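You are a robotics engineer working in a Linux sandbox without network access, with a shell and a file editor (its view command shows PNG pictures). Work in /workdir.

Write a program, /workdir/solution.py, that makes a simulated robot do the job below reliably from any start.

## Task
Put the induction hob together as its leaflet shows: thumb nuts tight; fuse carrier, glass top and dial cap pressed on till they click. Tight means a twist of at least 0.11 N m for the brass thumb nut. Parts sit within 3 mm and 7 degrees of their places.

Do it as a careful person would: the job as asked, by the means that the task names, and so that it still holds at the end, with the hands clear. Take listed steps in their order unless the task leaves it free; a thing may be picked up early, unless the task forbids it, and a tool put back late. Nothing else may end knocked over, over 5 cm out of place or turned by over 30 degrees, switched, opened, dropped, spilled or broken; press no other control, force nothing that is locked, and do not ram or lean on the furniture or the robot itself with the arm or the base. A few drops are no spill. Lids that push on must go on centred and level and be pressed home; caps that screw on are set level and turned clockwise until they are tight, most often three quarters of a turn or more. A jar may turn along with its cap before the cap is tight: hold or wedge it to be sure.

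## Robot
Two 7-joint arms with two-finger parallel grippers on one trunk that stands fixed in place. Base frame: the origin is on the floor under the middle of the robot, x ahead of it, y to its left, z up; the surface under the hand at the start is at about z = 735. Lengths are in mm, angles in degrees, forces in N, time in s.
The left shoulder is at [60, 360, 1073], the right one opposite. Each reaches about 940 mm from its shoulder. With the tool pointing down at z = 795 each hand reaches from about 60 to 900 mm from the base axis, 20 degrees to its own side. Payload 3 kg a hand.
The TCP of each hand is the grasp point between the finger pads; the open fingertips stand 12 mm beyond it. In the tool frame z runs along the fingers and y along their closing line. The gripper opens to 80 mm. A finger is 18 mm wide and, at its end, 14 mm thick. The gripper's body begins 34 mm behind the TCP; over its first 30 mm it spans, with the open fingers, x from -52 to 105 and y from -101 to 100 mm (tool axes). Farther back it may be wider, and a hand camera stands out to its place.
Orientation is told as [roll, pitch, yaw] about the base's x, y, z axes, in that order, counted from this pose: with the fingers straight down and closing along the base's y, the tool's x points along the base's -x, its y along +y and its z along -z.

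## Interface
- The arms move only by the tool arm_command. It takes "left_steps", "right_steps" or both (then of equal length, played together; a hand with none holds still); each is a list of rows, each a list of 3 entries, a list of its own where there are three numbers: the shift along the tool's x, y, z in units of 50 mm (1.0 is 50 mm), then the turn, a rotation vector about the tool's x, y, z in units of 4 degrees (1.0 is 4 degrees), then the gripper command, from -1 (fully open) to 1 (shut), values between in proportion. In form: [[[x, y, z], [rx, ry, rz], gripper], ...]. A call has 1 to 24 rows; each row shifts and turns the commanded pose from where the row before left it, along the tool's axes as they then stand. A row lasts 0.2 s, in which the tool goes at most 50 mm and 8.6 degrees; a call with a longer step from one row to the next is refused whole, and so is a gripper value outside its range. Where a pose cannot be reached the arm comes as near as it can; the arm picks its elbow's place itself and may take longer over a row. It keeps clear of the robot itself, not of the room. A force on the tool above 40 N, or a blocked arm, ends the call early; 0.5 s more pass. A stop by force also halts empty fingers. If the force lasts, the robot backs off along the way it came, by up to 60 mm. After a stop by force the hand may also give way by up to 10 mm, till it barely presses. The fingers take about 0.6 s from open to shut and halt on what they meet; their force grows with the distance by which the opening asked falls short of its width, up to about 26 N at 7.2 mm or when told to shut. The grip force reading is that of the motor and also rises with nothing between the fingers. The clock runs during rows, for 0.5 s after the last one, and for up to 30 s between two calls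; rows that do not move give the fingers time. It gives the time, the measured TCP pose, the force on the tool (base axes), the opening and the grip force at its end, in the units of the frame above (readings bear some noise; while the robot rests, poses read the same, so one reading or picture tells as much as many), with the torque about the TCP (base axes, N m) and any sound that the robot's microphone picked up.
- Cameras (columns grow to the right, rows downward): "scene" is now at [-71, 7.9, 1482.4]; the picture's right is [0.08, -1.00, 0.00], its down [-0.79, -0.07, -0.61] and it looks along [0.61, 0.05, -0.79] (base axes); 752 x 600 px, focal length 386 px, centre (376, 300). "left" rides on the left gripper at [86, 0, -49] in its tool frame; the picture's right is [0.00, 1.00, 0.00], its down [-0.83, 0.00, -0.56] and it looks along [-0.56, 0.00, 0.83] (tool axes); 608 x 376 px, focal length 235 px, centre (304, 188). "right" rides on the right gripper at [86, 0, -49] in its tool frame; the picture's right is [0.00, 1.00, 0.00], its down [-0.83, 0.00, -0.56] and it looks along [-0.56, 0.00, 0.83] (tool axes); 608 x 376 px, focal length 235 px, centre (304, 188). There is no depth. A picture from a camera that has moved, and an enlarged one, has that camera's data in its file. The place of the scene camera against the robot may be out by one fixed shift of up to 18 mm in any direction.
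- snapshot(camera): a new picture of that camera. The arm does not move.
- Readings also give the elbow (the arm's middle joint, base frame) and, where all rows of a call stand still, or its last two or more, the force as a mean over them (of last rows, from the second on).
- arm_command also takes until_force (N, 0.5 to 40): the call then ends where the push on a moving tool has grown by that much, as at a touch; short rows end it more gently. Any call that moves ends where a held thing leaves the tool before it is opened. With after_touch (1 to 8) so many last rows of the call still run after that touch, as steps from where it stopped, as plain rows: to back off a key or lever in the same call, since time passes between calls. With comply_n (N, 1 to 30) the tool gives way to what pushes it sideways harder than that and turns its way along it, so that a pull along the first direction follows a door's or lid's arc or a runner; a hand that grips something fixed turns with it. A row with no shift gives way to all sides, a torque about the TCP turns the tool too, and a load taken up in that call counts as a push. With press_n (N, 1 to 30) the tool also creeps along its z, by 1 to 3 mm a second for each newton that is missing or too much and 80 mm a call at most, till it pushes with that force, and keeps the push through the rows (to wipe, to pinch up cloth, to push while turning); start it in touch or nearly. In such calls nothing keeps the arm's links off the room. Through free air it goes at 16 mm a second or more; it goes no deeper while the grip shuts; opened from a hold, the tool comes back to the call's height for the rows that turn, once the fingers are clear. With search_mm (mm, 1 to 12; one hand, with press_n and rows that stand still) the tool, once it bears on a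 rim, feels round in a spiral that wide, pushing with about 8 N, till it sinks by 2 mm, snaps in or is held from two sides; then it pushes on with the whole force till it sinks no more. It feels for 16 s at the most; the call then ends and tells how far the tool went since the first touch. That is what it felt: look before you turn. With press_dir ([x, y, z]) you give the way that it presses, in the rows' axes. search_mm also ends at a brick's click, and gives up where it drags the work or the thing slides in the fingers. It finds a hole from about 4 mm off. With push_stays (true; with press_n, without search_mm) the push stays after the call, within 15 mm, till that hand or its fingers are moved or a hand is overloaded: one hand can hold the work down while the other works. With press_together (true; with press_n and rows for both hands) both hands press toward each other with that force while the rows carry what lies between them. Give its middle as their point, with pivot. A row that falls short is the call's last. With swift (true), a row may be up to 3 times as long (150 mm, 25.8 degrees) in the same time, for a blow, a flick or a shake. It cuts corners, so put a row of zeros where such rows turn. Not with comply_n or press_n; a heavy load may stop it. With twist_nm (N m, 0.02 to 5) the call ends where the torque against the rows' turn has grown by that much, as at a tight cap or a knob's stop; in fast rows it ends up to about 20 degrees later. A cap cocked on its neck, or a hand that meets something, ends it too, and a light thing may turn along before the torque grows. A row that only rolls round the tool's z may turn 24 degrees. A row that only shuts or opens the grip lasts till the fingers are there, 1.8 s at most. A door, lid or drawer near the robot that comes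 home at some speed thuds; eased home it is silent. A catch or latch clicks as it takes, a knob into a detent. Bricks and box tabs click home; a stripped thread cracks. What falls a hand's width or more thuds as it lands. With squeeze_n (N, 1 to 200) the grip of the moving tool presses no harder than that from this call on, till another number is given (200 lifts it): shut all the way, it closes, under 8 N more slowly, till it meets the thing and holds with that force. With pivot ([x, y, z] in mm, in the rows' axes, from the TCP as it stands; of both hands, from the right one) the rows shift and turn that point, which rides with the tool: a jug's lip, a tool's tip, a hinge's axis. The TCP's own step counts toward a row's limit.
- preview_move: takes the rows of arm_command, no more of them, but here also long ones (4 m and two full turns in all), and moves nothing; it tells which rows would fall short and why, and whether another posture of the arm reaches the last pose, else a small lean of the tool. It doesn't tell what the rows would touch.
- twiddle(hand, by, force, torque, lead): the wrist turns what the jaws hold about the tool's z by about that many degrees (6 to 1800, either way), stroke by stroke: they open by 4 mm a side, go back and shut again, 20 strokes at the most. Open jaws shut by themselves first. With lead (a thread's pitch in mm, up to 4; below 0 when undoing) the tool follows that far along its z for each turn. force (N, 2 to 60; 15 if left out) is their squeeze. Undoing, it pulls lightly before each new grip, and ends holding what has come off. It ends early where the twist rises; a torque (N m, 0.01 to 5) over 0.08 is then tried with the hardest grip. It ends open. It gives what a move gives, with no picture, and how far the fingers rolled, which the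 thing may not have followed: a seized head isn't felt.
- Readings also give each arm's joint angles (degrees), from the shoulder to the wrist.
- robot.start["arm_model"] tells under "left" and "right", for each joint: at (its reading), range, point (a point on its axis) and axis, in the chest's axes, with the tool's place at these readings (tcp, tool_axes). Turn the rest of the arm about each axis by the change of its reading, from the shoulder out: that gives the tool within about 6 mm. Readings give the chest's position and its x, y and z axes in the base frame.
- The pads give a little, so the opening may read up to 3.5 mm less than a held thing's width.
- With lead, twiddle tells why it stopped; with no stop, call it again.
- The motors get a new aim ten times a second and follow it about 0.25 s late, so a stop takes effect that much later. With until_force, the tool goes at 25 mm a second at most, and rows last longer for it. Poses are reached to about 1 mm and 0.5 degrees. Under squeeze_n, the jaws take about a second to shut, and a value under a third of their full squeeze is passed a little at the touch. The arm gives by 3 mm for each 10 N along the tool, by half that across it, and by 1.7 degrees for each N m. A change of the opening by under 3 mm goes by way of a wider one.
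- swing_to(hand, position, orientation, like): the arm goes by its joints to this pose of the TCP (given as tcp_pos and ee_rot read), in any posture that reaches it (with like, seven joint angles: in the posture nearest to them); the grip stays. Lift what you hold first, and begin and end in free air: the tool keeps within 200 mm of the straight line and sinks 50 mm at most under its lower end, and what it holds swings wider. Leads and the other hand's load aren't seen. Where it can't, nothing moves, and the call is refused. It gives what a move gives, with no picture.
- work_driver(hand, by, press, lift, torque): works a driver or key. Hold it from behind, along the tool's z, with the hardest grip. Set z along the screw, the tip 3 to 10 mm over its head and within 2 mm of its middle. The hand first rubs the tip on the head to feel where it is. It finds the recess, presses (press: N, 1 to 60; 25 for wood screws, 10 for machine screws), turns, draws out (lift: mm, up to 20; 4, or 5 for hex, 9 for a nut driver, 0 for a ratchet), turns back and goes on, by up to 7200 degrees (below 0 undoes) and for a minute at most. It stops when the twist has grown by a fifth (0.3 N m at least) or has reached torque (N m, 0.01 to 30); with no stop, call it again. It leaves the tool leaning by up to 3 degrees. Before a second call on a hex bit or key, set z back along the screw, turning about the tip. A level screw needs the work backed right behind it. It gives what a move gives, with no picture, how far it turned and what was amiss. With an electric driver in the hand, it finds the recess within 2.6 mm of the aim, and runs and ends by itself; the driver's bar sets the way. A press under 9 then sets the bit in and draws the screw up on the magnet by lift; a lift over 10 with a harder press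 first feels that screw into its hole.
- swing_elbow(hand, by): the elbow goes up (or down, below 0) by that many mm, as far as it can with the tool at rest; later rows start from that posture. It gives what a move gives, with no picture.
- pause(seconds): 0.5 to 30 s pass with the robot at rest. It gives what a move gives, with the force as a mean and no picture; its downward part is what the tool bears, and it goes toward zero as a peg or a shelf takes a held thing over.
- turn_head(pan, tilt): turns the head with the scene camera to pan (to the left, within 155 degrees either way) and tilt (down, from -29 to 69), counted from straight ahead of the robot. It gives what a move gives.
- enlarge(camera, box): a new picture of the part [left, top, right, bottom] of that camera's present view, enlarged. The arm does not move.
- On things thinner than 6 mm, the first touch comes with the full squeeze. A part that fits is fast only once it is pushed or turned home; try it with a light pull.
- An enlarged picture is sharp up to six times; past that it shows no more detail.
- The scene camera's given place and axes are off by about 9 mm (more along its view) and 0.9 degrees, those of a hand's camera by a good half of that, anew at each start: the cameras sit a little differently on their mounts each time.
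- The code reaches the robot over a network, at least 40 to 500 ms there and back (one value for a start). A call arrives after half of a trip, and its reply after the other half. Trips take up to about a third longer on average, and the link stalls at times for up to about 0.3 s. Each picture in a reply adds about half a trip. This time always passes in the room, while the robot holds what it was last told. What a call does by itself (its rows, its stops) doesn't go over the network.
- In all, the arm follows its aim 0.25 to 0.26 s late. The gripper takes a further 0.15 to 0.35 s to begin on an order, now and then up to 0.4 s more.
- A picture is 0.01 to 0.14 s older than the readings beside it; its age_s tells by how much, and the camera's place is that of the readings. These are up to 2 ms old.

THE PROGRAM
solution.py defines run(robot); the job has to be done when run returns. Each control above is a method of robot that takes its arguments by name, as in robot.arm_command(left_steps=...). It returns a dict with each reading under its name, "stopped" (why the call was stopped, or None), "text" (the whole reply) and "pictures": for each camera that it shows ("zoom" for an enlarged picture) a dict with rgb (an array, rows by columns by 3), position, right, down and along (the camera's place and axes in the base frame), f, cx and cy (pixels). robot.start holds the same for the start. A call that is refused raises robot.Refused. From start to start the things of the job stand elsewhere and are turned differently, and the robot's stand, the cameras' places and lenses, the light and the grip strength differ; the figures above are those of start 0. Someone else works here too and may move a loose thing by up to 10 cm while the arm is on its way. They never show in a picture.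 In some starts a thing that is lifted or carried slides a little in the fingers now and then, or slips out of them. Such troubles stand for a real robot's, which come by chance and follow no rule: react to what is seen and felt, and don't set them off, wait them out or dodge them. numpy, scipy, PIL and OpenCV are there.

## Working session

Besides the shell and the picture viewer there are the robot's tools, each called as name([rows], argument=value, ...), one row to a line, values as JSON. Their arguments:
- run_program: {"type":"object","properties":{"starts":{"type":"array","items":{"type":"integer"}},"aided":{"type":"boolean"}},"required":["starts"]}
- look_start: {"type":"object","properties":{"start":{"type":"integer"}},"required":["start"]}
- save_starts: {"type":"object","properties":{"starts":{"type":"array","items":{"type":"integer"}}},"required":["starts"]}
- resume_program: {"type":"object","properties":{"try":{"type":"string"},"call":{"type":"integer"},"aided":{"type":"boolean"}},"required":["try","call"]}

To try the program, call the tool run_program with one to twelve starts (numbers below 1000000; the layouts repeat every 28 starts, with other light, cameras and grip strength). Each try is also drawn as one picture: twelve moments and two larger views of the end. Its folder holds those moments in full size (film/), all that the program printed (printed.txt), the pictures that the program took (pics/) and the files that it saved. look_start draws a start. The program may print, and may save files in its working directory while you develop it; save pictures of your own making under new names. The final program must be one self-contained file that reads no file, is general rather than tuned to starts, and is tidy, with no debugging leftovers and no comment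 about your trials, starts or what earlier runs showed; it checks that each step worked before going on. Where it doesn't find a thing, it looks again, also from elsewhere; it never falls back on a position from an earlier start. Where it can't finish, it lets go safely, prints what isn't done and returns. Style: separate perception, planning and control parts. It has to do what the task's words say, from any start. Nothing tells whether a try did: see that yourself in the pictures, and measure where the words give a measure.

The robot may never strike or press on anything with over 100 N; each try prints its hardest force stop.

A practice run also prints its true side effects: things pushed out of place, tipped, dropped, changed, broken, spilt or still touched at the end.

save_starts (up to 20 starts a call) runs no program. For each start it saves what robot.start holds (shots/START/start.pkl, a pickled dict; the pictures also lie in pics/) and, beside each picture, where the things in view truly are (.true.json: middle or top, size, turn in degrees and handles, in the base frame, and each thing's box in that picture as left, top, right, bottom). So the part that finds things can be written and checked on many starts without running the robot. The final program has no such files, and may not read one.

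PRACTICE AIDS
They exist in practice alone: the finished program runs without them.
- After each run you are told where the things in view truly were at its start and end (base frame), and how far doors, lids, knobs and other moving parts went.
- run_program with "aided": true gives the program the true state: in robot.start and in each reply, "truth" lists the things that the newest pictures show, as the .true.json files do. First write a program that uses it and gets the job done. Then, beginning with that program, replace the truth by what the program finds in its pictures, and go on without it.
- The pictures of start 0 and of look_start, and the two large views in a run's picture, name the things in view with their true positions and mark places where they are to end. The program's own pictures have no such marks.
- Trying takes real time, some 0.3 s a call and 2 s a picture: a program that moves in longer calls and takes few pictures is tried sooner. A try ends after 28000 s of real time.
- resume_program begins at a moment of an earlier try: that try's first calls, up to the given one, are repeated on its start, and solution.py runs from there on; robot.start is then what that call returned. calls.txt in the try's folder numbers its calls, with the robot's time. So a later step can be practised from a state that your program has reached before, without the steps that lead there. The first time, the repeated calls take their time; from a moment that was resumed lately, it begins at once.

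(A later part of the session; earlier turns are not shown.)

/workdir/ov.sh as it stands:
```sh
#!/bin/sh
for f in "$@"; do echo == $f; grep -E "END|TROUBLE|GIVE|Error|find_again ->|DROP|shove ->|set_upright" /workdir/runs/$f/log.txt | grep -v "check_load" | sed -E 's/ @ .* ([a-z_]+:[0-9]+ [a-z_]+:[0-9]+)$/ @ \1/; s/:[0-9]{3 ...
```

run_program(starts=[141,142,143,144])

```text
start 141: the program ran to its end; ended at 1908 s after 924 calls; force stops 0; side effects: none; picture: runs/033_start141/film.png
truly, at the start (base frame, mm): hob base middle [830.0, 5.0, 761.0], turned -180.0 degrees; hob fan rotor middle [674.0, -265.0, 743.0], turned -172.0 degrees; hob fan bracket middle [875.0, 166.0, 741.0], turned -179.0 degrees; air guide middle [598.0, -485.0, 748.0], turned -139.0 degrees; hob main board middle [450.0, -275.0, 746.0], turned -180.0 degrees; hob heat sink middle [336.0, -242.0, 749.0], turned 95.0 degrees; mains inlet middle [358.0, 146.0, 745.0], turned 168.0 degrees; vent grille middle [527.0, -466.0, 747.0], turned 166.0 degrees; hob coil middle [838.0, -218.0, 744.0], turned -180.0 degrees; heat sensor middle [630.0, -364.0, 743.0], turned 156.0 degrees; green key board middle [438.0, -350.0, 752.0], turned -91.0 degrees; display module middle [508.0, -188.0, 748.0], turned 180.0 degrees; red fuse carrier middle [372.0, -170.0, 744.0], turned 123.0 degrees; brass thumb nut middle [691.0, -134.0, 741.0], turned 122.0 degrees; brass thumb nut middle [633.0, 140.0, 741.0], turned -76.0 degrees; brass thumb nut middle [547.0, 154.0, 741.0], turned 157.0 degrees
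truly, at the end (base frame, mm): hob base middle [451.0, -387.0, 761.0], turned -90.0 degrees; vent grille middle [395.0, -243.0, 759.0], turned -90.0 degrees; hob glass top middle [451.0, -387.0, 788.0], turned -90.0 degrees; hob dial cap middle [409.0, -508.0, 811.0], turned 104.0 degrees
Trying again: the bracket is not where it was.
Trying again: the nut does not come tight.

start 142: the program ran to its end; ended at 715 s after 586 calls; force stops 0; side effects: hob bracket on the floor; picture: runs/033_start142/film.png
truly, at the start (base frame, mm): hob base middle [834.0, -304.0, 761.0], turned -180.0 degrees; hob fan rotor middle [666.0, -530.0, 743.0], turned 175.0 degrees; hob fan bracket middle [789.0, -122.0, 741.0], turned 12.0 degrees; air guide middle [631.0, -636.0, 748.0], turned 14.0 degrees; hob main board middle [459.0, -580.0, 746.0], turned 173.0 degrees; hob heat sink middle [430.0, -774.0, 749.0], turned 178.0 degrees; mains inlet middle [548.0, -140.0, 745.0], turned -100.0 degrees; vent grille middle [619.0, -725.0, 747.0], turned 140.0 degrees; hob coil middle [833.0, -518.0, 744.0], turned -178.0 degrees; heat sensor middle [368.0, -485.0, 743.0], turned -114.0 degrees; green key board middle [465.0, -662.0, 752.0], turned -91.0 degrees; display module middle [339.0, -594.0, 744.0], turned 19.0 degrees; red fuse carrier middle [421.0, -146.0, 744.0], turned 63.0 degrees; brass thumb nut middle [486.0, -114.0, 741.0], turned -128.0 degrees; brass thumb nut middle [610.0, -154.0, 741.0], turned 44.0 degrees; hob glass top middle [502.0, -320.0, 778.0], turned -180.0 degrees
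truly, at the end (base frame, mm): hob base middle [502.0, -319.0, 818.0], turned 179.0 degrees; hob fan rotor middle [458.0, -283.0, 809.0], turned 93.0 degrees; hob fan bracket middle [707.0, -3.0, 6.0], turned -6.0 degrees; air guide middle [570.0, -328.0, 812.0], turned 179.0 degrees; hob main board middle [459.0, -580.0, 746.0], turned 173.0 degrees; hob heat sink middle [430.0, -774.0, 749.0], turned 178.0 degrees; mains inlet middle [548.0, -140.0, 745.0], turned -100.0 degrees; vent grille middle [619.0, -725.0, 747.0], turned 140.0 degrees; hob coil middle [833.0, -518.0, 744.0], turned -178.0 degrees; heat sensor middle [368.0, -485.0, 743.0], turned -114.0 degrees; green key board middle [465.0, -662.0, 752.0], turned -91.0 degrees; display module middle [339.0, -594.0, 744.0], turned 19.0 degrees; red fuse carrier middle [421.0, -146.0, 744.0], turned 63.0 degrees; brass thumb nut middle [486.0, -114.0, 741.0], turned -128.0 degrees; brass thumb nut middle [610.0, -154.0, 741.0], turned 44.0 degrees; hob glass top middle [440.0, -318.0, 778.0], turned 180.0 degrees
Trying again: the bracket is not where it was.
Trying again: the bracket is not to be found.
Trying again: the bracket is not to be found.
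Gave up: the bracket is not to be found. Not done: bracket, main board, fuse, sink, grille, inlet, coil, sensor, nut, nut, nut, key board, display, glass, cap

start 143: the program ran to its end; ended at 1308 s after 688 calls; force stops 0; side effects: hob bracket on the floor; picture: runs/033_start143/film.png
truly, at the start (base frame, mm): hob base middle [823.0, 0.0, 761.0], turned 178.0 degrees; hob fan rotor middle [659.0, -238.0, 743.0], turned -176.0 degrees; hob fan bracket middle [841.0, 156.0, 741.0], turned 177.0 degrees; air guide middle [575.0, -386.0, 748.0], turned -6.0 degrees; hob main board middle [450.0, -277.0, 746.0], turned -179.0 degrees; hob heat sink middle [603.0, -181.0, 756.0], turned 125.0 degrees; mains inlet middle [450.0, 155.0, 745.0], turned 93.0 degrees; vent grille middle [594.0, -337.0, 747.0], turned 97.0 degrees; hob coil middle [838.0, -218.0, 744.0], turned -180.0 degrees; heat sensor middle [337.0, -228.0, 743.0], turned -89.0 degrees; green key board middle [416.0, -436.0, 752.0], turned -59.0 degrees; display module middle [338.0, -302.0, 744.0], turned 32.0 degrees; red fuse carrier middle [397.0, 164.0, 744.0], turned -18.0 degrees; brass thumb nut middle [659.0, 141.0, 741.0], turned 82.0 degrees; brass thumb nut middle [328.0, 92.0, 741.0], turned 152.0 degrees; hob glass top middle [502.0, -20.0, 778.0], turned -180.0 degrees
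truly, at the end (base frame, mm): hob base middle [503.0, -18.0, 820.0], turned -180.0 degrees; hob fan rotor middle [458.0, 17.0, 810.0], turned 95.0 degrees; air guide middle [571.0, -26.0, 814.0], turned -180.0 degrees; hob main board middle [450.0, -285.0, 746.0], turned 179.0 degrees; hob heat sink middle [620.0, 116.0, 756.0], turned 0.0 degrees; mains inlet middle [450.0, 155.0, 745.0], turned 93.0 degrees; vent grille middle [594.0, -337.0, 747.0], turned 97.0 degrees; hob coil middle [840.0, -218.0, 744.0], turned 178.0 degrees; heat sensor middle [337.0, -228.0, 743.0], turned -89.0 degrees; green key board middle [478.0, -465.0, 752.0], turned -50.0 degrees; display module middle [338.0, -302.0, 744.0], turned 32.0 degrees; red fuse carrier middle [397.0, 164.0, 744.0], turned -18.0 degrees; brass thumb nut middle [562.0, -201.0, 741.0], turned -135.0 degrees; brass thumb nut middle [613.0, 154.0, 741.0], turned 78.0 degrees; brass thumb nut middle [550.0, -477.0, 741.0], turned -29.0 degrees; hob glass top middle [502.0, -19.0, 778.0], turned -180.0 degrees
Trying again: the rotor is not where it was.
Trying again: the bracket is not where it was.
Trying again: the bracket is not to be found.
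Trying again: the bracket is not to be found.
Gave up: the bracket is not to be found. Not done: bracket, main board, fuse, sink, grille, inlet, coil, sensor, nut, nut, nut, key board, display, glass, cap

start 144: the program ran to its end; ended at 1082 s after 671 calls; force stops 0; side effects: none; picture: runs/033_start144/film.png
truly, at the start (base frame, mm): hob base middle [724.0, 306.0, 761.0], turned -134.0 degrees; hob fan rotor middle [767.0, 42.0, 743.0], turned -135.0 degrees; hob fan bracket middle [633.0, 431.0, 741.0], turned -136.0 degrees; air guide middle [786.0, -49.0, 748.0], turned -136.0 degrees; hob main board middle [652.0, -172.0, 746.0], turned -129.0 degrees; hob heat sink middle [677.0, -16.0, 753.0], turned -135.0 degrees; mains inlet middle [312.0, 97.0, 745.0], turned -116.0 degrees; vent grille middle [815.0, -156.0, 747.0], turned -158.0 degrees; hob coil middle [888.0, 155.0, 744.0], turned -135.0 degrees; heat sensor middle [594.0, -99.0, 744.0], turned -135.0 degrees; green key board middle [714.0, -231.0, 752.0], turned 141.0 degrees; display module middle [873.0, -288.0, 744.0], turned -43.0 degrees; red fuse carrier middle [556.0, -221.0, 744.0], turned 148.0 degrees; brass thumb nut middle [562.0, 193.0, 741.0], turned -93.0 degrees; brass thumb nut middle [484.0, 268.0, 741.0], turned 76.0 degrees; hob glass top middle [493.0, 33.0, 778.0], turned -137.0 degrees
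truly, at the end (base frame, mm): hob base middle [492.0, 34.0, 820.0], turned -137.0 degrees; hob fan rotor middle [435.0, 29.0, 810.0], turned 127.0 degrees; hob fan bracket middle [435.0, 28.0, 825.0], turned 43.0 degrees; hob main board middle [571.0, 22.0, 817.0], turned -137.0 degrees; hob heat sink middle [537.0, 6.0, 816.0], turned 43.0 degrees; mains inlet middle [509.0, -87.0, 820.0], turned -137.0 degrees; vent grille middle [561.0, 173.0, 818.0], turned -137.0 degrees; hob coil middle [508.0, 62.0, 840.0], turned -137.0 degrees; heat sensor middle [594.0, -99.0, 744.0], turned -135.0 degrees; green key board middle [714.0, -231.0, 752.0], turned 141.0 degrees; display module middle [873.0, -288.0, 744.0], turned -43.0 degrees; red fuse carrier middle [616.0, 33.0, 817.0], turned -137.0 degrees; brass thumb nut middle [758.0, -328.0, 741.0], turned 87.0 degrees; brass thumb nut middle [484.0, 268.0, 741.0], turned 76.0 degrees; hob glass top middle [492.0, 32.0, 778.0], turned -137.0 degrees; hob dial cap middle [388.0, 191.0, 743.0], turned -118.0 degrees
Trying again: the base is not where it was.
Trying again: there is no free place for the sensor.
Trying again: there is no free place for the sensor.
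Trying again: there is no free place for the sensor.
Trying again: there is no free place for the sensor.
Gave up: there is no free place for the sensor. Not done: sensor, nut, nut, nut, key board, display, glass, cap
```

```bash
cd /workdir && ./ov.sh 033_start141 033_start142 033_start143 033_start144; grep -n "bracket" runs/033_start142/log.txt | cut -c1-220 | head -20; echo; grep -n "bracket" runs/033_start143/log.txt | cut -c1-220 | head -14
```

```text
== 033_start141
[93] shove -> 395 -185 735 0 0 116 
[243] found 834 148 746 -179 0 -1 
[243] set_upright bracket 834 148 746 -179 0 -1
[266] set_upright bracket 758 121 747 -180 -0 119
[290] !bracket lost @ track confirm
[292] found 710 53 735 0 0 91 
[584] !nut does not come tight @ mount tighten
[921] END undone []
== 033_start142
[393] !bracket is not to be found @ _jr2 run _fa2 find_again
[585] GIVE UP
[585] END undone ['bracket', 'main board', 'fuse', 'sink', 'grille', 'inlet', 'coil', 'sensor', 'nut', 'nut', 
== 033_start143
[259] !rotor lost @ take confirm
[263] found 732 -296 735 0 0 39 
[301] !bracket lost @ take confirm
[433] !bracket is not to be found @ _jr2 run _fa2 find_again
[687] GIVE UP
[687] END undone ['bracket', 'main board', 'fuse', 'sink', 'grille', 'inlet', 'coil', 'sensor', 'nut', 'nut', 
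== 033_start144
[99] shove -> 562 193 735 -0 -0 -0 
[99] !there is no free place for the nut @ clear_away put_aside
[275] found 724 305 735 0 0 -137 
[668] !there is no free place for the sensor @ fetch put_aside
[669] shove -> 593 -98 735 -0 -0 -0 
[670] GIVE UP
[670] END undone ['sensor', 'nut', 'nut', 'nut', 'key board', 'display', 'glass', 'cap']
4:[37 69s]   recognise  4 views: cap 0.78 @485,-157, display 0.75 @340,-594, guide 0.68 @631,-635, sink 0.70 @430,-774, bracket 0.57 @789,-122, nut 0.73 @611,-154, fuse 0.65 @422,-146, nut 0.69 @486,-114, sensor 0.63 @36
151:[285 396s]   fit bracket 0.93/0.93 d -0.7 0.4 -0.2 -0.0 0.0 0.0
152:[285 396s]   fit bracket 0.93 d -0.1 -0.0 -0.0 -0.0 0.0 -0.0
153:[285 396s] grasp bracket right lean 0 skew 0 handle 34 open 46 
156:[293 403s]   held bracket 0.88 d 0.1 -0.0 0.1 0.0 0.3 -0.2 w 33.0
158:[294 406s] TROUBLE the bracket is not where it was @ seat:2816 bring:2788 travel:2310 play:2248 check_load:2257
160:[295 408s] find_again bracket [ 738. -153.  876.]
161:[297 412s]   recognise bracket 1 views: 
162:[309 422s]   recognise bracket 1 views: 
163:[312 424s]   recognise bracket 1 views: 
164:[315 426s]   recognise bracket 1 views: 
165:[318 428s]   recognise bracket 1 views: 
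166:[330 452s]   recognise bracket 4 views: 
167:[333 456s]   recognise bracket 1 views: 
168:[336 458s]   recognise bracket 1 views: 
169:[339 461s]   recognise bracket 1 views: 
171:[346 475s]   recognise bracket 1 views: 
172:[393 512s] TROUBLE the bracket is not to be found @ _jr2:3452 run:3155 _fa2:3474 find_again:2551
174:[393 512s] find_again bracket [ 738. -153.  876.]
175:[395 517s]   recognise bracket 1 views: 

4:[39 91s]   recognise  5 views: guide 0.81 @575,-386, bracket 0.67 @840,155, display 0.72 @338,-302, fuse 0.74 @397,164, nut 0.80 @659,140, sensor 0.74 @337,-228, cap 0.68 @592,143, nut 0.71 @328,92, grille 0.53 @594,-3
152:[301 586s]   FIT-FAIL bracket 0.00/0.00 d 0.0 0.0 0.0 0.0 0.0 0.0
153:[301 586s] TROUBLE the bracket is not where it was @ mount:3270 seat:2815 fetch:2636 take:2732 confirm:2492
155:[302 590s] find_again bracket [840. 155. 741.]
156:[304 593s]   recognise bracket 1 views: 
157:[327 627s]   recognise bracket 1 views: 
158:[330 630s]   recognise bracket 1 views: 
159:[333 634s]   recognise bracket 1 views: 
160:[336 637s]   recognise bracket 1 views: 
161:[347 664s]   recognise bracket 4 views: 
162:[350 668s]   recognise bracket 1 views: 
163:[354 678s]   recognise bracket 1 views: 
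164:[359 690s]   recognise bracket 1 views: 
165:[362 695s]   recognise bracket 1 views: 
```

```bash
cd /workdir && grep -n "sensor\|shift_glass\|clear_\|shove" runs/033_start144/log.txt | cut -c1-240 | head -30
```

```text
4:[41 83s]   recognise  6 views: display 0.83 @874,-288, guide 0.74 @786,-49, nut 0.79 @484,269, cap 0.71 @388,191, fuse 0.63 @556,-221, grille 0.55 @814,-156, rotor 0.53 @767,43, sensor 0.60 @595,-100, sink 0.37 @677,-15, bracket 0.34 @633
16:[86 180s]   recognise  1 views: sensor 0.74 @594,-98, sink 0.50 @681,-12
23:[99 200s] shift_glass 0.0
24:[99 200s] clear_away nut [-161.  -69.    6.]
25:[99 200s] shove nut 562.1 193.4 735.0 -0.0 -0.0 -0.0
26:[99 200s] shove -> 562.1 193.4 735.0 -0.0 -0.0 -0.0 
27:[99 200s] TROUBLE there is no free place for the nut @ clear_round_glass:3238 clear_crowded:3215 clear_away:3210 put_aside:2666
28:[99 200s] shift_glass 62.0
57:[138 270s] clear_away nut [-161.  -69.    6.]
69:[164 311s] shift_glass -62.0
99:[206 380s] clear_away nut [127.  51.   6.]
111:[233 422s] shift_glass 0.0
136:[261 464s] clear_round_glass -> []
342:[668 1064s]   fit sensor 0.98/0.98 d -1.1 -0.5 -2.8 -0.0 -0.0 -0.0
343:[668 1064s] TROUBLE there is no free place for the sensor @ run:3158 mount:3270 seat:2815 fetch:2640 put_aside:2666
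344:[669 1068s] shove sensor 593.4 -98.8 735.3 -0.0 -0.0 -0.0
345:[669 1068s] shove -> 593.4 -98.8 735.3 -0.0 -0.0 -0.0 
346:[669 1068s] TROUBLE there is no free place for the sensor @ run:3158 mount:3270 seat:2815 fetch:2640 put_aside:2666
347:[670 1072s] shove sensor 593.4 -98.8 735.3 -0.0 -0.0 -0.0
348:[670 1072s] shove -> 593.4 -98.8 735.3 -0.0 -0.0 -0.0 
349:[670 1072s] TROUBLE there is no free place for the sensor @ run:3158 mount:3270 seat:2815 fetch:2640 put_aside:2666
350:[670 1072s] shove sensor 593.4 -98.8 735.3 -0.0 -0.0 -0.0
351:[670 1072s] shove -> 593.4 -98.8 735.3 -0.0 -0.0 -0.0 
352:[670 1072s] TROUBLE there is no free place for the sensor @ run:3158 mount:3270 seat:2815 fetch:2640 put_aside:2666
353:[670 1072s] shove sensor 593.4 -98.8 735.3 -0.0 -0.0 -0.0
354:[670 1072s] shove -> 593.4 -98.8 735.3 -0.0 -0.0 -0.0 
355:[670 1072s] TROUBLE there is no free place for the sensor @ run:3158 mount:3270 seat:2815 fetch:2640 put_aside:2666
358:[670 1072s] END undone ['sensor', 'nut', 'nut', 'nut', 'key board', 'display', 'glass', 'cap']
```

```bash
cd /workdir && sed -n 1,22p runs/033_start144/log.txt | cut -c1-200; cat src/e_scene.py; cat dev/st.py; grep -n -i "rack" src/*.py | cut -c1-200; python3 - <<'E'
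import cv2,glob,numpy as np
f=[sorted(glob.glob('/workdir/runs/033_start144/pics/%s_*.png'%n)) for n in (667,668)]
print(f)
ims=[cv2.resize(cv2.imread(x[0]),(608,376)) for x in f if x]
g=[cv2.imread(f'/workdir/runs/033_start{s}/pics/000_scene.png')[100:476,100:708] for s in (142,143)]
cv2.imwrite('/workdir/tmp/a.png',np.vstack([np.hstack(ims),np.hstack(g)]))
E
```

```text
[18 28s]   recognise glass 6 views: glass 0.66 @490,33
[18 28s]   recognise base 6 views: base 0.57 @723,309
[41 83s]   recognise  6 views: coil 0.64 @888,156, key board 0.65 @714,-230, main board 0.63 @652,-172, rack 0.53 @632,-59
[41 83s]   recognise  6 views: display 0.83 @874,-288, guide 0.74 @786,-49, nut 0.79 @484,269, cap 0.71 @388,191, fuse 0.63 @556,-221, grille 0.55 @814,-156, rotor 0.53 @767,43, sensor 0.60 @595,-100,
[44 98s]   recognise  1 views: display 0.87 @873,-289
[49 109s]   recognise  1 views: nut 0.79 @484,269
[52 112s]   recognise  1 views: cap 0.72 @388,191
[56 121s]   recognise  1 views: fuse 0.87 @556,-221
[59 128s]   recognise  1 views: grille 0.69 @815,-156
[64 141s]   recognise  1 views: rotor 0.41 @768,43
[67 144s]   recognise  1 views: 
[70 147s]   recognise  1 views: 
[76 160s]   recognise  1 views: bracket 0.71 @633,432
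[79 165s]   recognise  1 views: inlet 0.83 @312,97
[82 169s]   recognise  1 views: nut 0.64 @562,193
[86 180s]   recognise  1 views: sensor 0.74 @594,-98, sink 0.50 @681,-12
[89 184s]   recognise sink 1 views: sink 0.65 @677,-16
[92 187s]   recognise nut 1 views: 
[96 197s]   recognise nut 1 views: 
[99 200s]   recognise nut 1 views: 
[99 200s] STATE survey
[99 200s] missing ['nut'] table 735.0311994559881 734.9572383645066 ['2.1 -2.3 5.8 -0.1 -0.2 0.2', '1.1 3.2 -5.9 -0.1 -0.2 0.0']


def base_on_glass(base, glass):
    """How the base comes to rest: where two of its feet are past the glass's end, it sinks till its bottom bears."""
    feet, tall = 125.0, 3.0
    middle = apply(inverse(base), glass[:3, 3])[0]
    span, hinge = feet + SHAPES["glass"].high[0] - abs(middle), pose_of((np.sign(middle) * feet, 0, 0))
    tilt = np.degrees(tall / span) * (span < 2 * feet - 8)
    return base @ hinge @ pose_of(rotation=turn("y", -np.sign(middle) * tilt)) @ inverse(hinge)


def settled(kind, pose, floor):
    """The pose in which a thing that has been let go comes to rest."""
    if tipped(pose):
        pose = toppled(kind, plainest(kind, pose))
    else:
        pose = pose_of(pose[:3, 3], attitude_of(pose[:3, 2]) @ pose[:3, :3])
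    return raised(pose, floor - apply(pose, SHAPES[kind].hull)[:, 2].min())


class Scene:
    """What is known of the table and the things on it."""

    def __init__(self, table):
        self.table, self.bodies = table, []
        self.parents = {}  # for each part that has been put on: the thing that it rides on

    def first(self, kind):
        return next((body for body in self.bodies if body.kind == kind), None)

    def loose(self, *kinds):
        """The parts that have not been put on yet; of all kinds if none is given."""
        kinds = kinds or [seat.kind for seat in LEAFLET if seat.kind != "glass"]
        return [body for body in self.bodies if body.kind in kinds and body not in self.parents]

    def missing(self):
        """The kinds of the parts that have not been found."""
        kinds = ["base"] + [seat.kind for seat in LEAFLET]
        for body in self.bodies:
            if body.kind in kinds:
                kinds.remove(body.kind)
        return kinds

    def family(self, body):
        """A body and all that rides on it."""
        children = [child for child, parent in self.parents.items() if parent is body]
        return [body] + [member for child in children for member in self.family(child)]

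    def without(self, *bodies):
        gone = [member for body in bodies for member in self.family(body)]
        return [body for body in self.bodies if body not in gone]

    def move(self, body, pose):
        change = pose @ inverse(body.pose)
        for member in self.family(body):
            member.pose = squared(change @ member.pose)

    def loosen(self, body):
        """Notes that a part has not gone on as it should, and is to be taken up again."""
        del self.parents[body]
        body.upset()

    def floor(self, point, body=None):
        """The height at which a thing, or the given one, would stand at this point; pegs sink into the rack."""
        decks = {"rack": 3, "glass": 31, "base": 7, "main board": 2, "coil": 8, "key board": 2}
        heights, rest = [self.table.z], self.first("rest")
        if body and body.kind == "glass":
            return self.table.z + rest.shape.high[2] * (point is None or np.linalg.norm((point - rest.centre)[:2]) < 125)
        for other in self.without(body) if point is not None else ():
            deck = other.shape.bulk[0]
            if other.kind in decks and deck.gap(np.array([*apply(inverse(other.pose), point)[:2], deck.pose[2, 3]])) < 0:
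                heights.append(other.pose[2, 3] + decks[other.kind])
        return max(heights)

    def ground(self, body):
        """Sets a thing that is seen about level on the table, the rest or the glass exactly there; whether it is."""
        body.pose, floor = plainest(body.kind, body.pose), self.floor(body.centre, body)
        level = tilt_of(body.pose) < (0.6 if body.kind == "glass" else 4) and abs(body.pose[2, 3] - floor) < 3.5
        if not level or (floor > self.table.z and body.kind not in ("base", "glass")):
            return False
        pose = flat_pose(*body.pose[:2, 3], floor, yaw_of(body.pose))
        self.move(body, base_on_glass(pose, self.first("glass").pose) if body.kind == "base" and floor > self.table.z else pose)
        return True

    def whole(self, body):
        """One shape for a body and all that rides on it."""
        return Shape([replace(solid, pose=inverse(body.pose) @ member.pose @ solid.pose)
                      for member in self.family(body) for solid in member.shape.solids], body.shape.step)

    def variants(self, body):
        """The other poses in which a thing at rest would look much the same."""
        poses = [body.pose @ change for change in lookalikes(body.kind)]
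        if len(attitudes(body.kind)) > 1 and not tipped(body.pose):
            spot = np.array([*body.centre[:2], self.floor(body.centre, body)])
            poses += [resting(body.kind, attitude, spot, yaw_of(body.pose) + half) for attitude in attitudes(body.kind)
                      for half in ((0, 180) if attitude[2, 2] < 1 else (0,))]
        return poses

    def explains(self, point):
        """Whether a known thing is at this point; things may stand in the rack, though."""
        return any(body.shape.gap(apply(inverse(body.pose), point)) < 5 for body in self.bodies if body.kind != "rack")

    def belief(self, body, shift=20.0, turned=20.0):
        """How far a thing at rest may be from where it is thought to be."""
        tippy = len(attitudes(body.kind)) > 1 or tilt_of(body.pose) > 1
        height = 3.0 if tippy or body.pose[2, 3] > self.table.z + 1 else 0.3
        return Belief((shift, shift, height, *[4.0 if tippy else 0.1] * 2, turned))

    def trial(self, body, pose, pictures, belief, reaches=(3, 1.5, 0.7, 0.4)):
        """Fits a body, starting from a pose: the share of its edges that are borne out, and the pose found."""
        trial = Body(body.kind, pose)
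        result = fit({trial: belief}, pictures, [other for other in self.bodies if other is not body], reaches)[trial]
        return result.borne if result.seen > 0.04 else 0.0, trial.pose

    def refit(self, body, pictures, belief, reaches=(3, 1.5, 0.7, 0.4), least=0.42, starts=()):
        """Fits a body anew, also from other starts; it and its riders take the best pose if that is borne out."""
        borne, pose = self.trial(body, body.pose, pictures, belief, reaches)
        for start, steps in [(body.pose, reaches[-3:])] * (len(reaches) > 4) + [(start, reaches) for start in starts]:
            other = self.trial(body, start, pictures, belief, steps)
            borne, pose = other if other[0] > borne + 0.02 else (borne, pose)
        if borne > least:
            self.move(body, pose)
            body.borne = borne
        return borne > least

    def reconsider(self, body, pictures):
        """Tries the ways in which a tumbled part may lie; it takes the one that explains the most edges, if any does."""
        kind, floor, others, rated = body.kind, self.floor(body.centre, body), self.without(body), []
        level = [axis for axis, rise in zip("xyz", body.pose[2]) if abs(rise) < 0.72]
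        over = functools.partial(turned_over, kind, body.pose)
        ways = [(body.pose, PROPPED, 0.9), (settled(kind, body.pose, floor), LYING, 1.15)]
        ways += [(over(axis, angle), PROPPED, 0.8) for axis in level for angle in (20, -20, 180)]
        ways += [(settled(kind, over(axis, angle), floor), LYING, 0.95) for axis in level for angle in (90, 180, 270)]
        for pose, belief, prior in ways:
            trial = Body(kind, pose)
            result = fit({trial: belief}, pictures, others, (3, 1.5, 0.7, 0.4))[trial]
            possible = trial.cloud[:, 2].min() > self.table.z - 3
            rated.append((possible * (prior + 0.1 * (not tipped(pose))) * result.weight * (result.borne - 0.6), result.borne, trial.pose))
        rating, borne, pose = max(rated, key=lambda item: item[0])
        if rating > 0:
            self.move(body, pose)
            body.borne = borne
        return rating > 0
exec(open('/workdir/dev/core.py').read())
def state(run,name):
    d=json.load(open(f'/workdir/runs/{run}/s_{name}.json')); sc=Scene(Table(*map(np.array,d['table']))); sc.bodies=[Body(k,np.array(p)) for k,p,_ in d['bodies']]
    sc.parents={b:sc.bodies[r[2]] for b,r in zip(sc.bodies,d['bodies']) if r[2] is not None}
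    return sc,[Reach(s,d['start']['arm_model'][s],d['start']['chest position']) for s in('left','right')]
def mapof(sc,body,half=170):
    rel=Relief(sc.table,sc.without(body)); g=np.stack(np.meshgrid(np.arange(half,-half,-1.),np.arange(half,-half,-1.),[0.],indexing='ij'),-1)[:,:,0]+body.centre
    h=rel.height(g,0)-sc.table.z; im=cv2.applyColorMap(np.uint8(np.clip(h*2+25*(h>0),0,255)),cv2.COLORMAP_VIRIDIS); im[sc.table.inset(g)<0]//=3
    for p in body.cloud[::2]: cv2.circle(im,(int(half-(p[1]-body.centre[1])),int(half-(p[0]-body.centre[0]))),0,(255,255,255) if p[2]>body.centre[2] else (0,0,255))
    return im
src/c_models.py:38:def bracket_solids():
src/c_models.py:120:def rack_solids():
src/c_models.py:159:    ("base", base_solids, 3.0), ("rotor", rotor_solids, 2.0), ("bracket", bracket_solids, 2.0),
src/c_models.py:164:    ("cap", cap_solids, 1.2), ("rack", rack_solids, 3.0),
src/c_models.py:169:SYMMETRY = {"rotor": 360 / 7, "bracket": 180, "fuse": 180, "sink": 180, "grille": 180, "display": 180, "rest": 180,
src/c_parts.py:22:    "bracket": [Handle(0, 0, 2, 12, 34, 90), Handle(0, 0, 5.2, 12, 34)],
src/c_parts.py:40:        for kind, far, angles, z, width in (("bracket", 48, (0, 180), 2, 20), ("main board", 58, (0, 180), 1, 70),
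src/c_parts.py:73:           Seat("bracket", "base", pose_of((45, -35, 25.5)), 8),
src/e_scene.py:64:        """The height at which a thing, or the given one, would stand at this point; pegs sink into the rack."""
src/e_scene.py:65:        decks = {"rack": 3, "glass": 31, "base": 7, "main board": 2, "coil": 8, "key board": 2}
src/e_scene.py:100:        """Whether a known thing is at this point; things may stand in the rack, though."""
src/e_scene.py:101:        return any(body.shape.gap(apply(inverse(body.pose), point)) < 5 for body in self.bodies if body.kind != "rack")
src/l_look.py:92:        spots += [apply(body.pose, (x, 0, 16)) for body in scene.bodies if body.kind == "rack" for x in (0, -55, 55)]
src/l_look.py:142:    def track(self, body, hand):
src/l_look.py:227:        scene.bodies += recognise(["coil", "main board", "key board", "rack"], evidences, scene.bodies, scene.floor)
src/m_handle.py:102:        self.finder.track(body, hand)
src/m_handle.py:203:        self.finder.track(body, hand)
[[], []]Traceback (most recent call last):
  File "<stdin>", line 6, in <module>
    return _nx.concatenate(arrs, 1, dtype=dtype, casting=casting)
           ~~~~~~~~~~~~~~~^^^^^^^^^^^^^^^^^^^^^^^^^^^^^^^^^^^^^^^
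ValueError: need at least one array to concatenate
```

View /workdir/tmp/a.png

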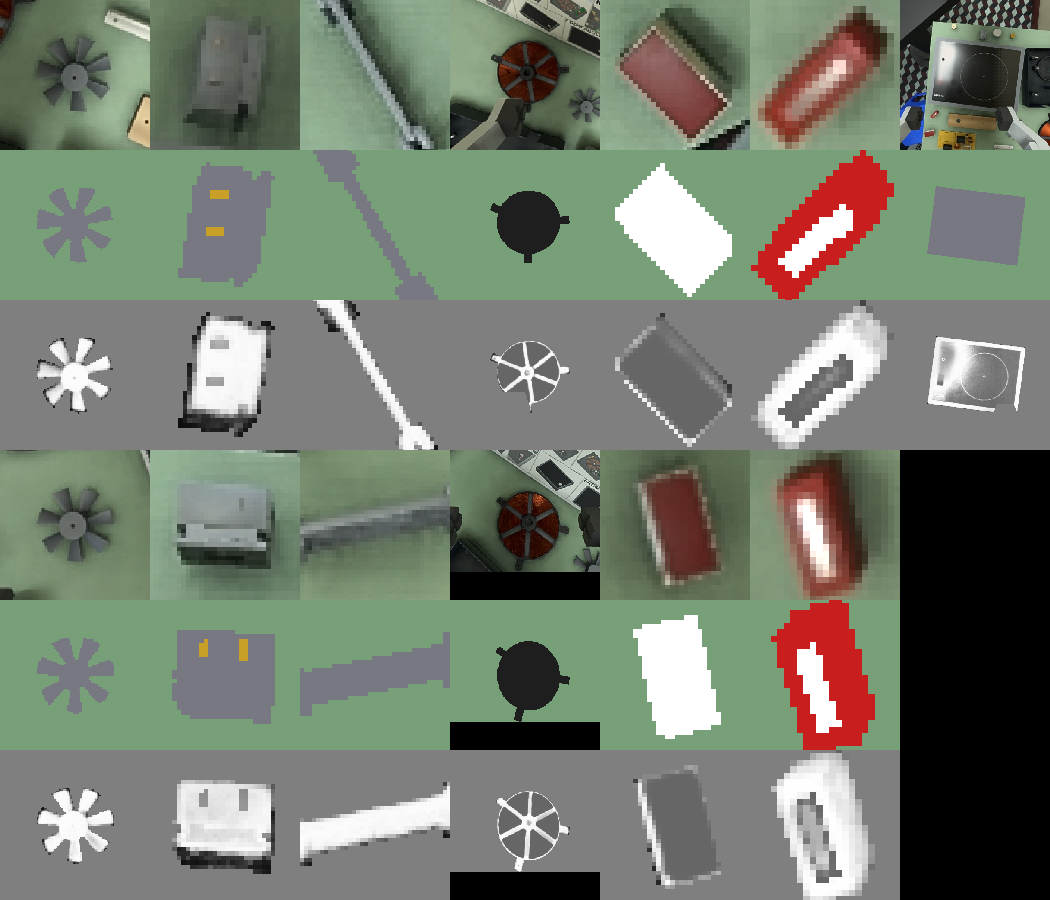

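View /workdir/runs/033_start143/film.png

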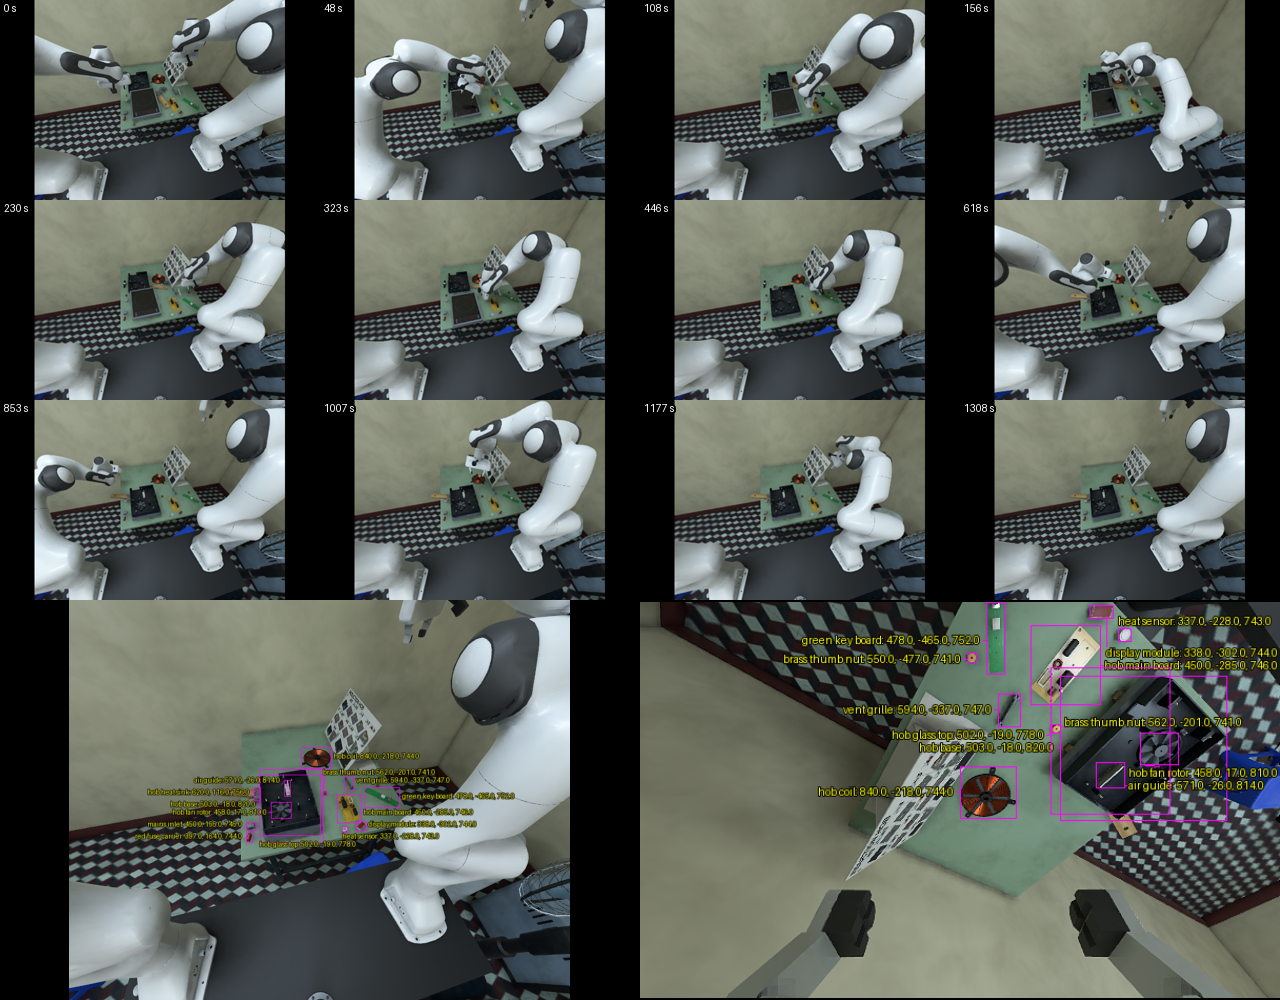

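```bash
cd /workdir && sed -n 1,66p src/c_parts.py; grep -n -A12 "def rack_solids\|def sensor_solids" src/c_models.py; ls runs/033_start144/pics | sort -n | tail -8
```

```text
@dataclass(frozen=True)
class Handle:
    """Where a thing can be gripped: the middle, the heights of the fingertips and of its top, and its width."""
    x: float
    y: float
    tips: float
    top: float
    width: float
    closing: float = None  # bearing of the closing line; None where it is round
    short: float = 0.0  # how far above its seat the thing has to be let go
    spare: bool = False  # only good for getting the thing out of an awkward place
    retreat: float = 0.0  # how far the hand has to draw back for the thing to come free


HANDLES = {
    "base": [Handle(*(np.array([45, -35]) + 46.7 * heading(a)[:2]), 8.2, 19, 2.6, a) for a in (142, 132, 152, 122, 162)],
    "guide": [Handle(0, 7, 10, 27, 4, 90), Handle(0, 7, 10, 27, 72, 0), Handle(0, 7, 16, 27, 4, 90),
              Handle(-29, 7, 10, 27, 4, 90), Handle(29, 7, 10, 27, 4, 90)],
    "rotor": [Handle(0, 0, 9.3, 16, 30)],
    "bracket": [Handle(0, 0, 2, 12, 34, 90), Handle(0, 0, 5.2, 12, 34)],
    "main board": [Handle(-13, -13.75, 10.5, 23.2, 17.5, 90), Handle(-15.75, -13.75, 16.6, 23.2, 33.5, 0, spare=True),
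                   Handle(34.1, 22, 5, 19.5, 33.8, 0, spare=True), Handle(34.1, 22, 5, 19.5, 12.5, 90, spare=True)],
    "fuse": [Handle(0, 0, 9, 19, 30, 0), Handle(0, 0, 9, 19, 12, 90), Handle(0, 0, 14.4, 19, 30, 0)],
    "sink": [Handle(0, 0, 22, 28, 34, 90, 3.0), Handle(0, 0, 12, 28, 56, 0), Handle(0, 0, 12, 28, 34, 90)],
    "grille": [Handle(0, 0, 8, 24, 3.8, 0), Handle(0, 0, 15, 24, 3.8, 0), Handle(0, -14, 8, 24, 3.8, 0), Handle(0, 14, 8, 24, 3.8, 0)],
    "inlet": [Handle(0, 0, 5, 20, 23, 90), Handle(0, -6, 5, 20, 33.2, 0), Handle(0, 0, 14.4, 20, 23, 90),
              Handle(0, -3.5, 14.4, 20, 33.2, 0)],
    "coil": [Handle(0, 0, 9.3, 17, 34)],
    "sensor": [Handle(0, 0, 10, 16.4, 22), Handle(0, 0, 10, 16.4, 22, spare=True)],
    "nut": [Handle(0, 0, 2.5, 12, 18, None, 3.0), Handle(0, 0, 5, 12, 18, spare=True)],
    "key board": [Handle(0, -8, 3.5, 13, 16, 0), Handle(0, -42, 14, 34, 6, spare=True)],
    "display": [Handle(0, 0, 8, 18, 19.6, 0), Handle(0, 0, 14.4, 18, 37.6, 90, 3.5), Handle(0, 0, 14.4, 18, 19.6, 0)],
    "glass": [Handle(0, 0, 31, 31, 0)],
    "cap": [Handle(0, 0, 4, 16.2, 32.4), Handle(0, 0, 4, 16.2, 32.4, spare=True)]}

# The ends by which a long part that lies on its back is turned over; the fingers shut across its length.
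ENDS = {kind: [Handle(*far * heading(angle)[:2], z, z, width, angle + 90, retreat=55) for angle in angles]
        for kind, far, angles, z, width in (("bracket", 48, (0, 180), 2, 20), ("main board", 58, (0, 180), 1, 70),
                                            ("key board", 68, (90, 270), 1, 34), ("rotor", 34, spaced(0, 360, 52), 4.5, 51))}


@dataclass(frozen=True, eq=False)
class Seat:
    """A part's place on its parent."""
    kind: str
    parent: str
    pose: np.ndarray
    entry: float  # the height above that place at which the two first meet
    fastening: str = None  # "click" or "thread"

    @property
    def lean(self):
        """How far the tool may lean while it puts the part on."""
        return 10 if self.kind == "coil" else {"thread": 0, "click": 19}.get(self.fastening, 28)

    def poses(self, parent_pose):
        """All the poses in which the part sits right."""
        period = SYMMETRY.get(self.kind, 360)
        angles = (0,) if period == 360 else (0, 180) if period == 180 else range(0, 360, 30)
        return [parent_pose @ self.pose @ flat_pose(0, 0, 0, angle) for angle in angles]

    def nearest(self, parent_pose, pose):
        """Of the poses in which the part sits right, the one nearest to the given pose."""
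        place, period = parent_pose @ self.pose, SYMMETRY.get(self.kind, 360)
86:def sensor_solids():
87-    return [rod(0, 0, 11, 9, 16.4, "white"), rod(0, 0, 7, 2.6, 9, "white"), rod(0, 0, 5.8, 0, 2.6, "white"),
88-            disc(0, 0, 6.9, 17, "metal")]
89-
90-
91-def nut_solids():
92-    return [rod(0, 0, 9, 0, 12, "brass"), disc(0, 0, 2.3, 12), underneath(disc(0, 0, 2.3, 0))]
93-
94-
95-def chamfer_solids():
96-    """The rim of the lead-in round a nut's bore, which only its underside has."""
97-    return [rod(0, 0, 3.16, 0, 0.4, "brass")]
98-
--
120:def rack_solids():
121-    return [box(-95, 95, -25, 25, 0, 10, "wood", 0.6), disc(54.5, 0, 7.5, 10), disc(-1, -14, 1.8, 10), disc(-1, 14, 1.8, 10)]
122-
123-
124-def rest_solids():
125-    return [box(x - 10, x + 10, -122, 122, 0, 28, "wood") for x in (-80, 80)] + [box(-70, 70, -14, 14, 0, 9, "wood")]
126-
127-
128-def leaflet_solids():
129-    """The leaning sheet and its foot; x runs along the lower edge and y to the back."""
130-    return [box(-210, 210, -1, 1, 0, 298, "print", 0, pose_of((0, -95.5, 0), turn("x", -28))),
131-            box(-210, 210, -90, 96.5, 0, 2, "white", 0)]
132-
705_left.json
705_left.png
717_left.json
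717_left.png
720_right.json
720_right.png
721_zoom.json
721_zoom.png
```

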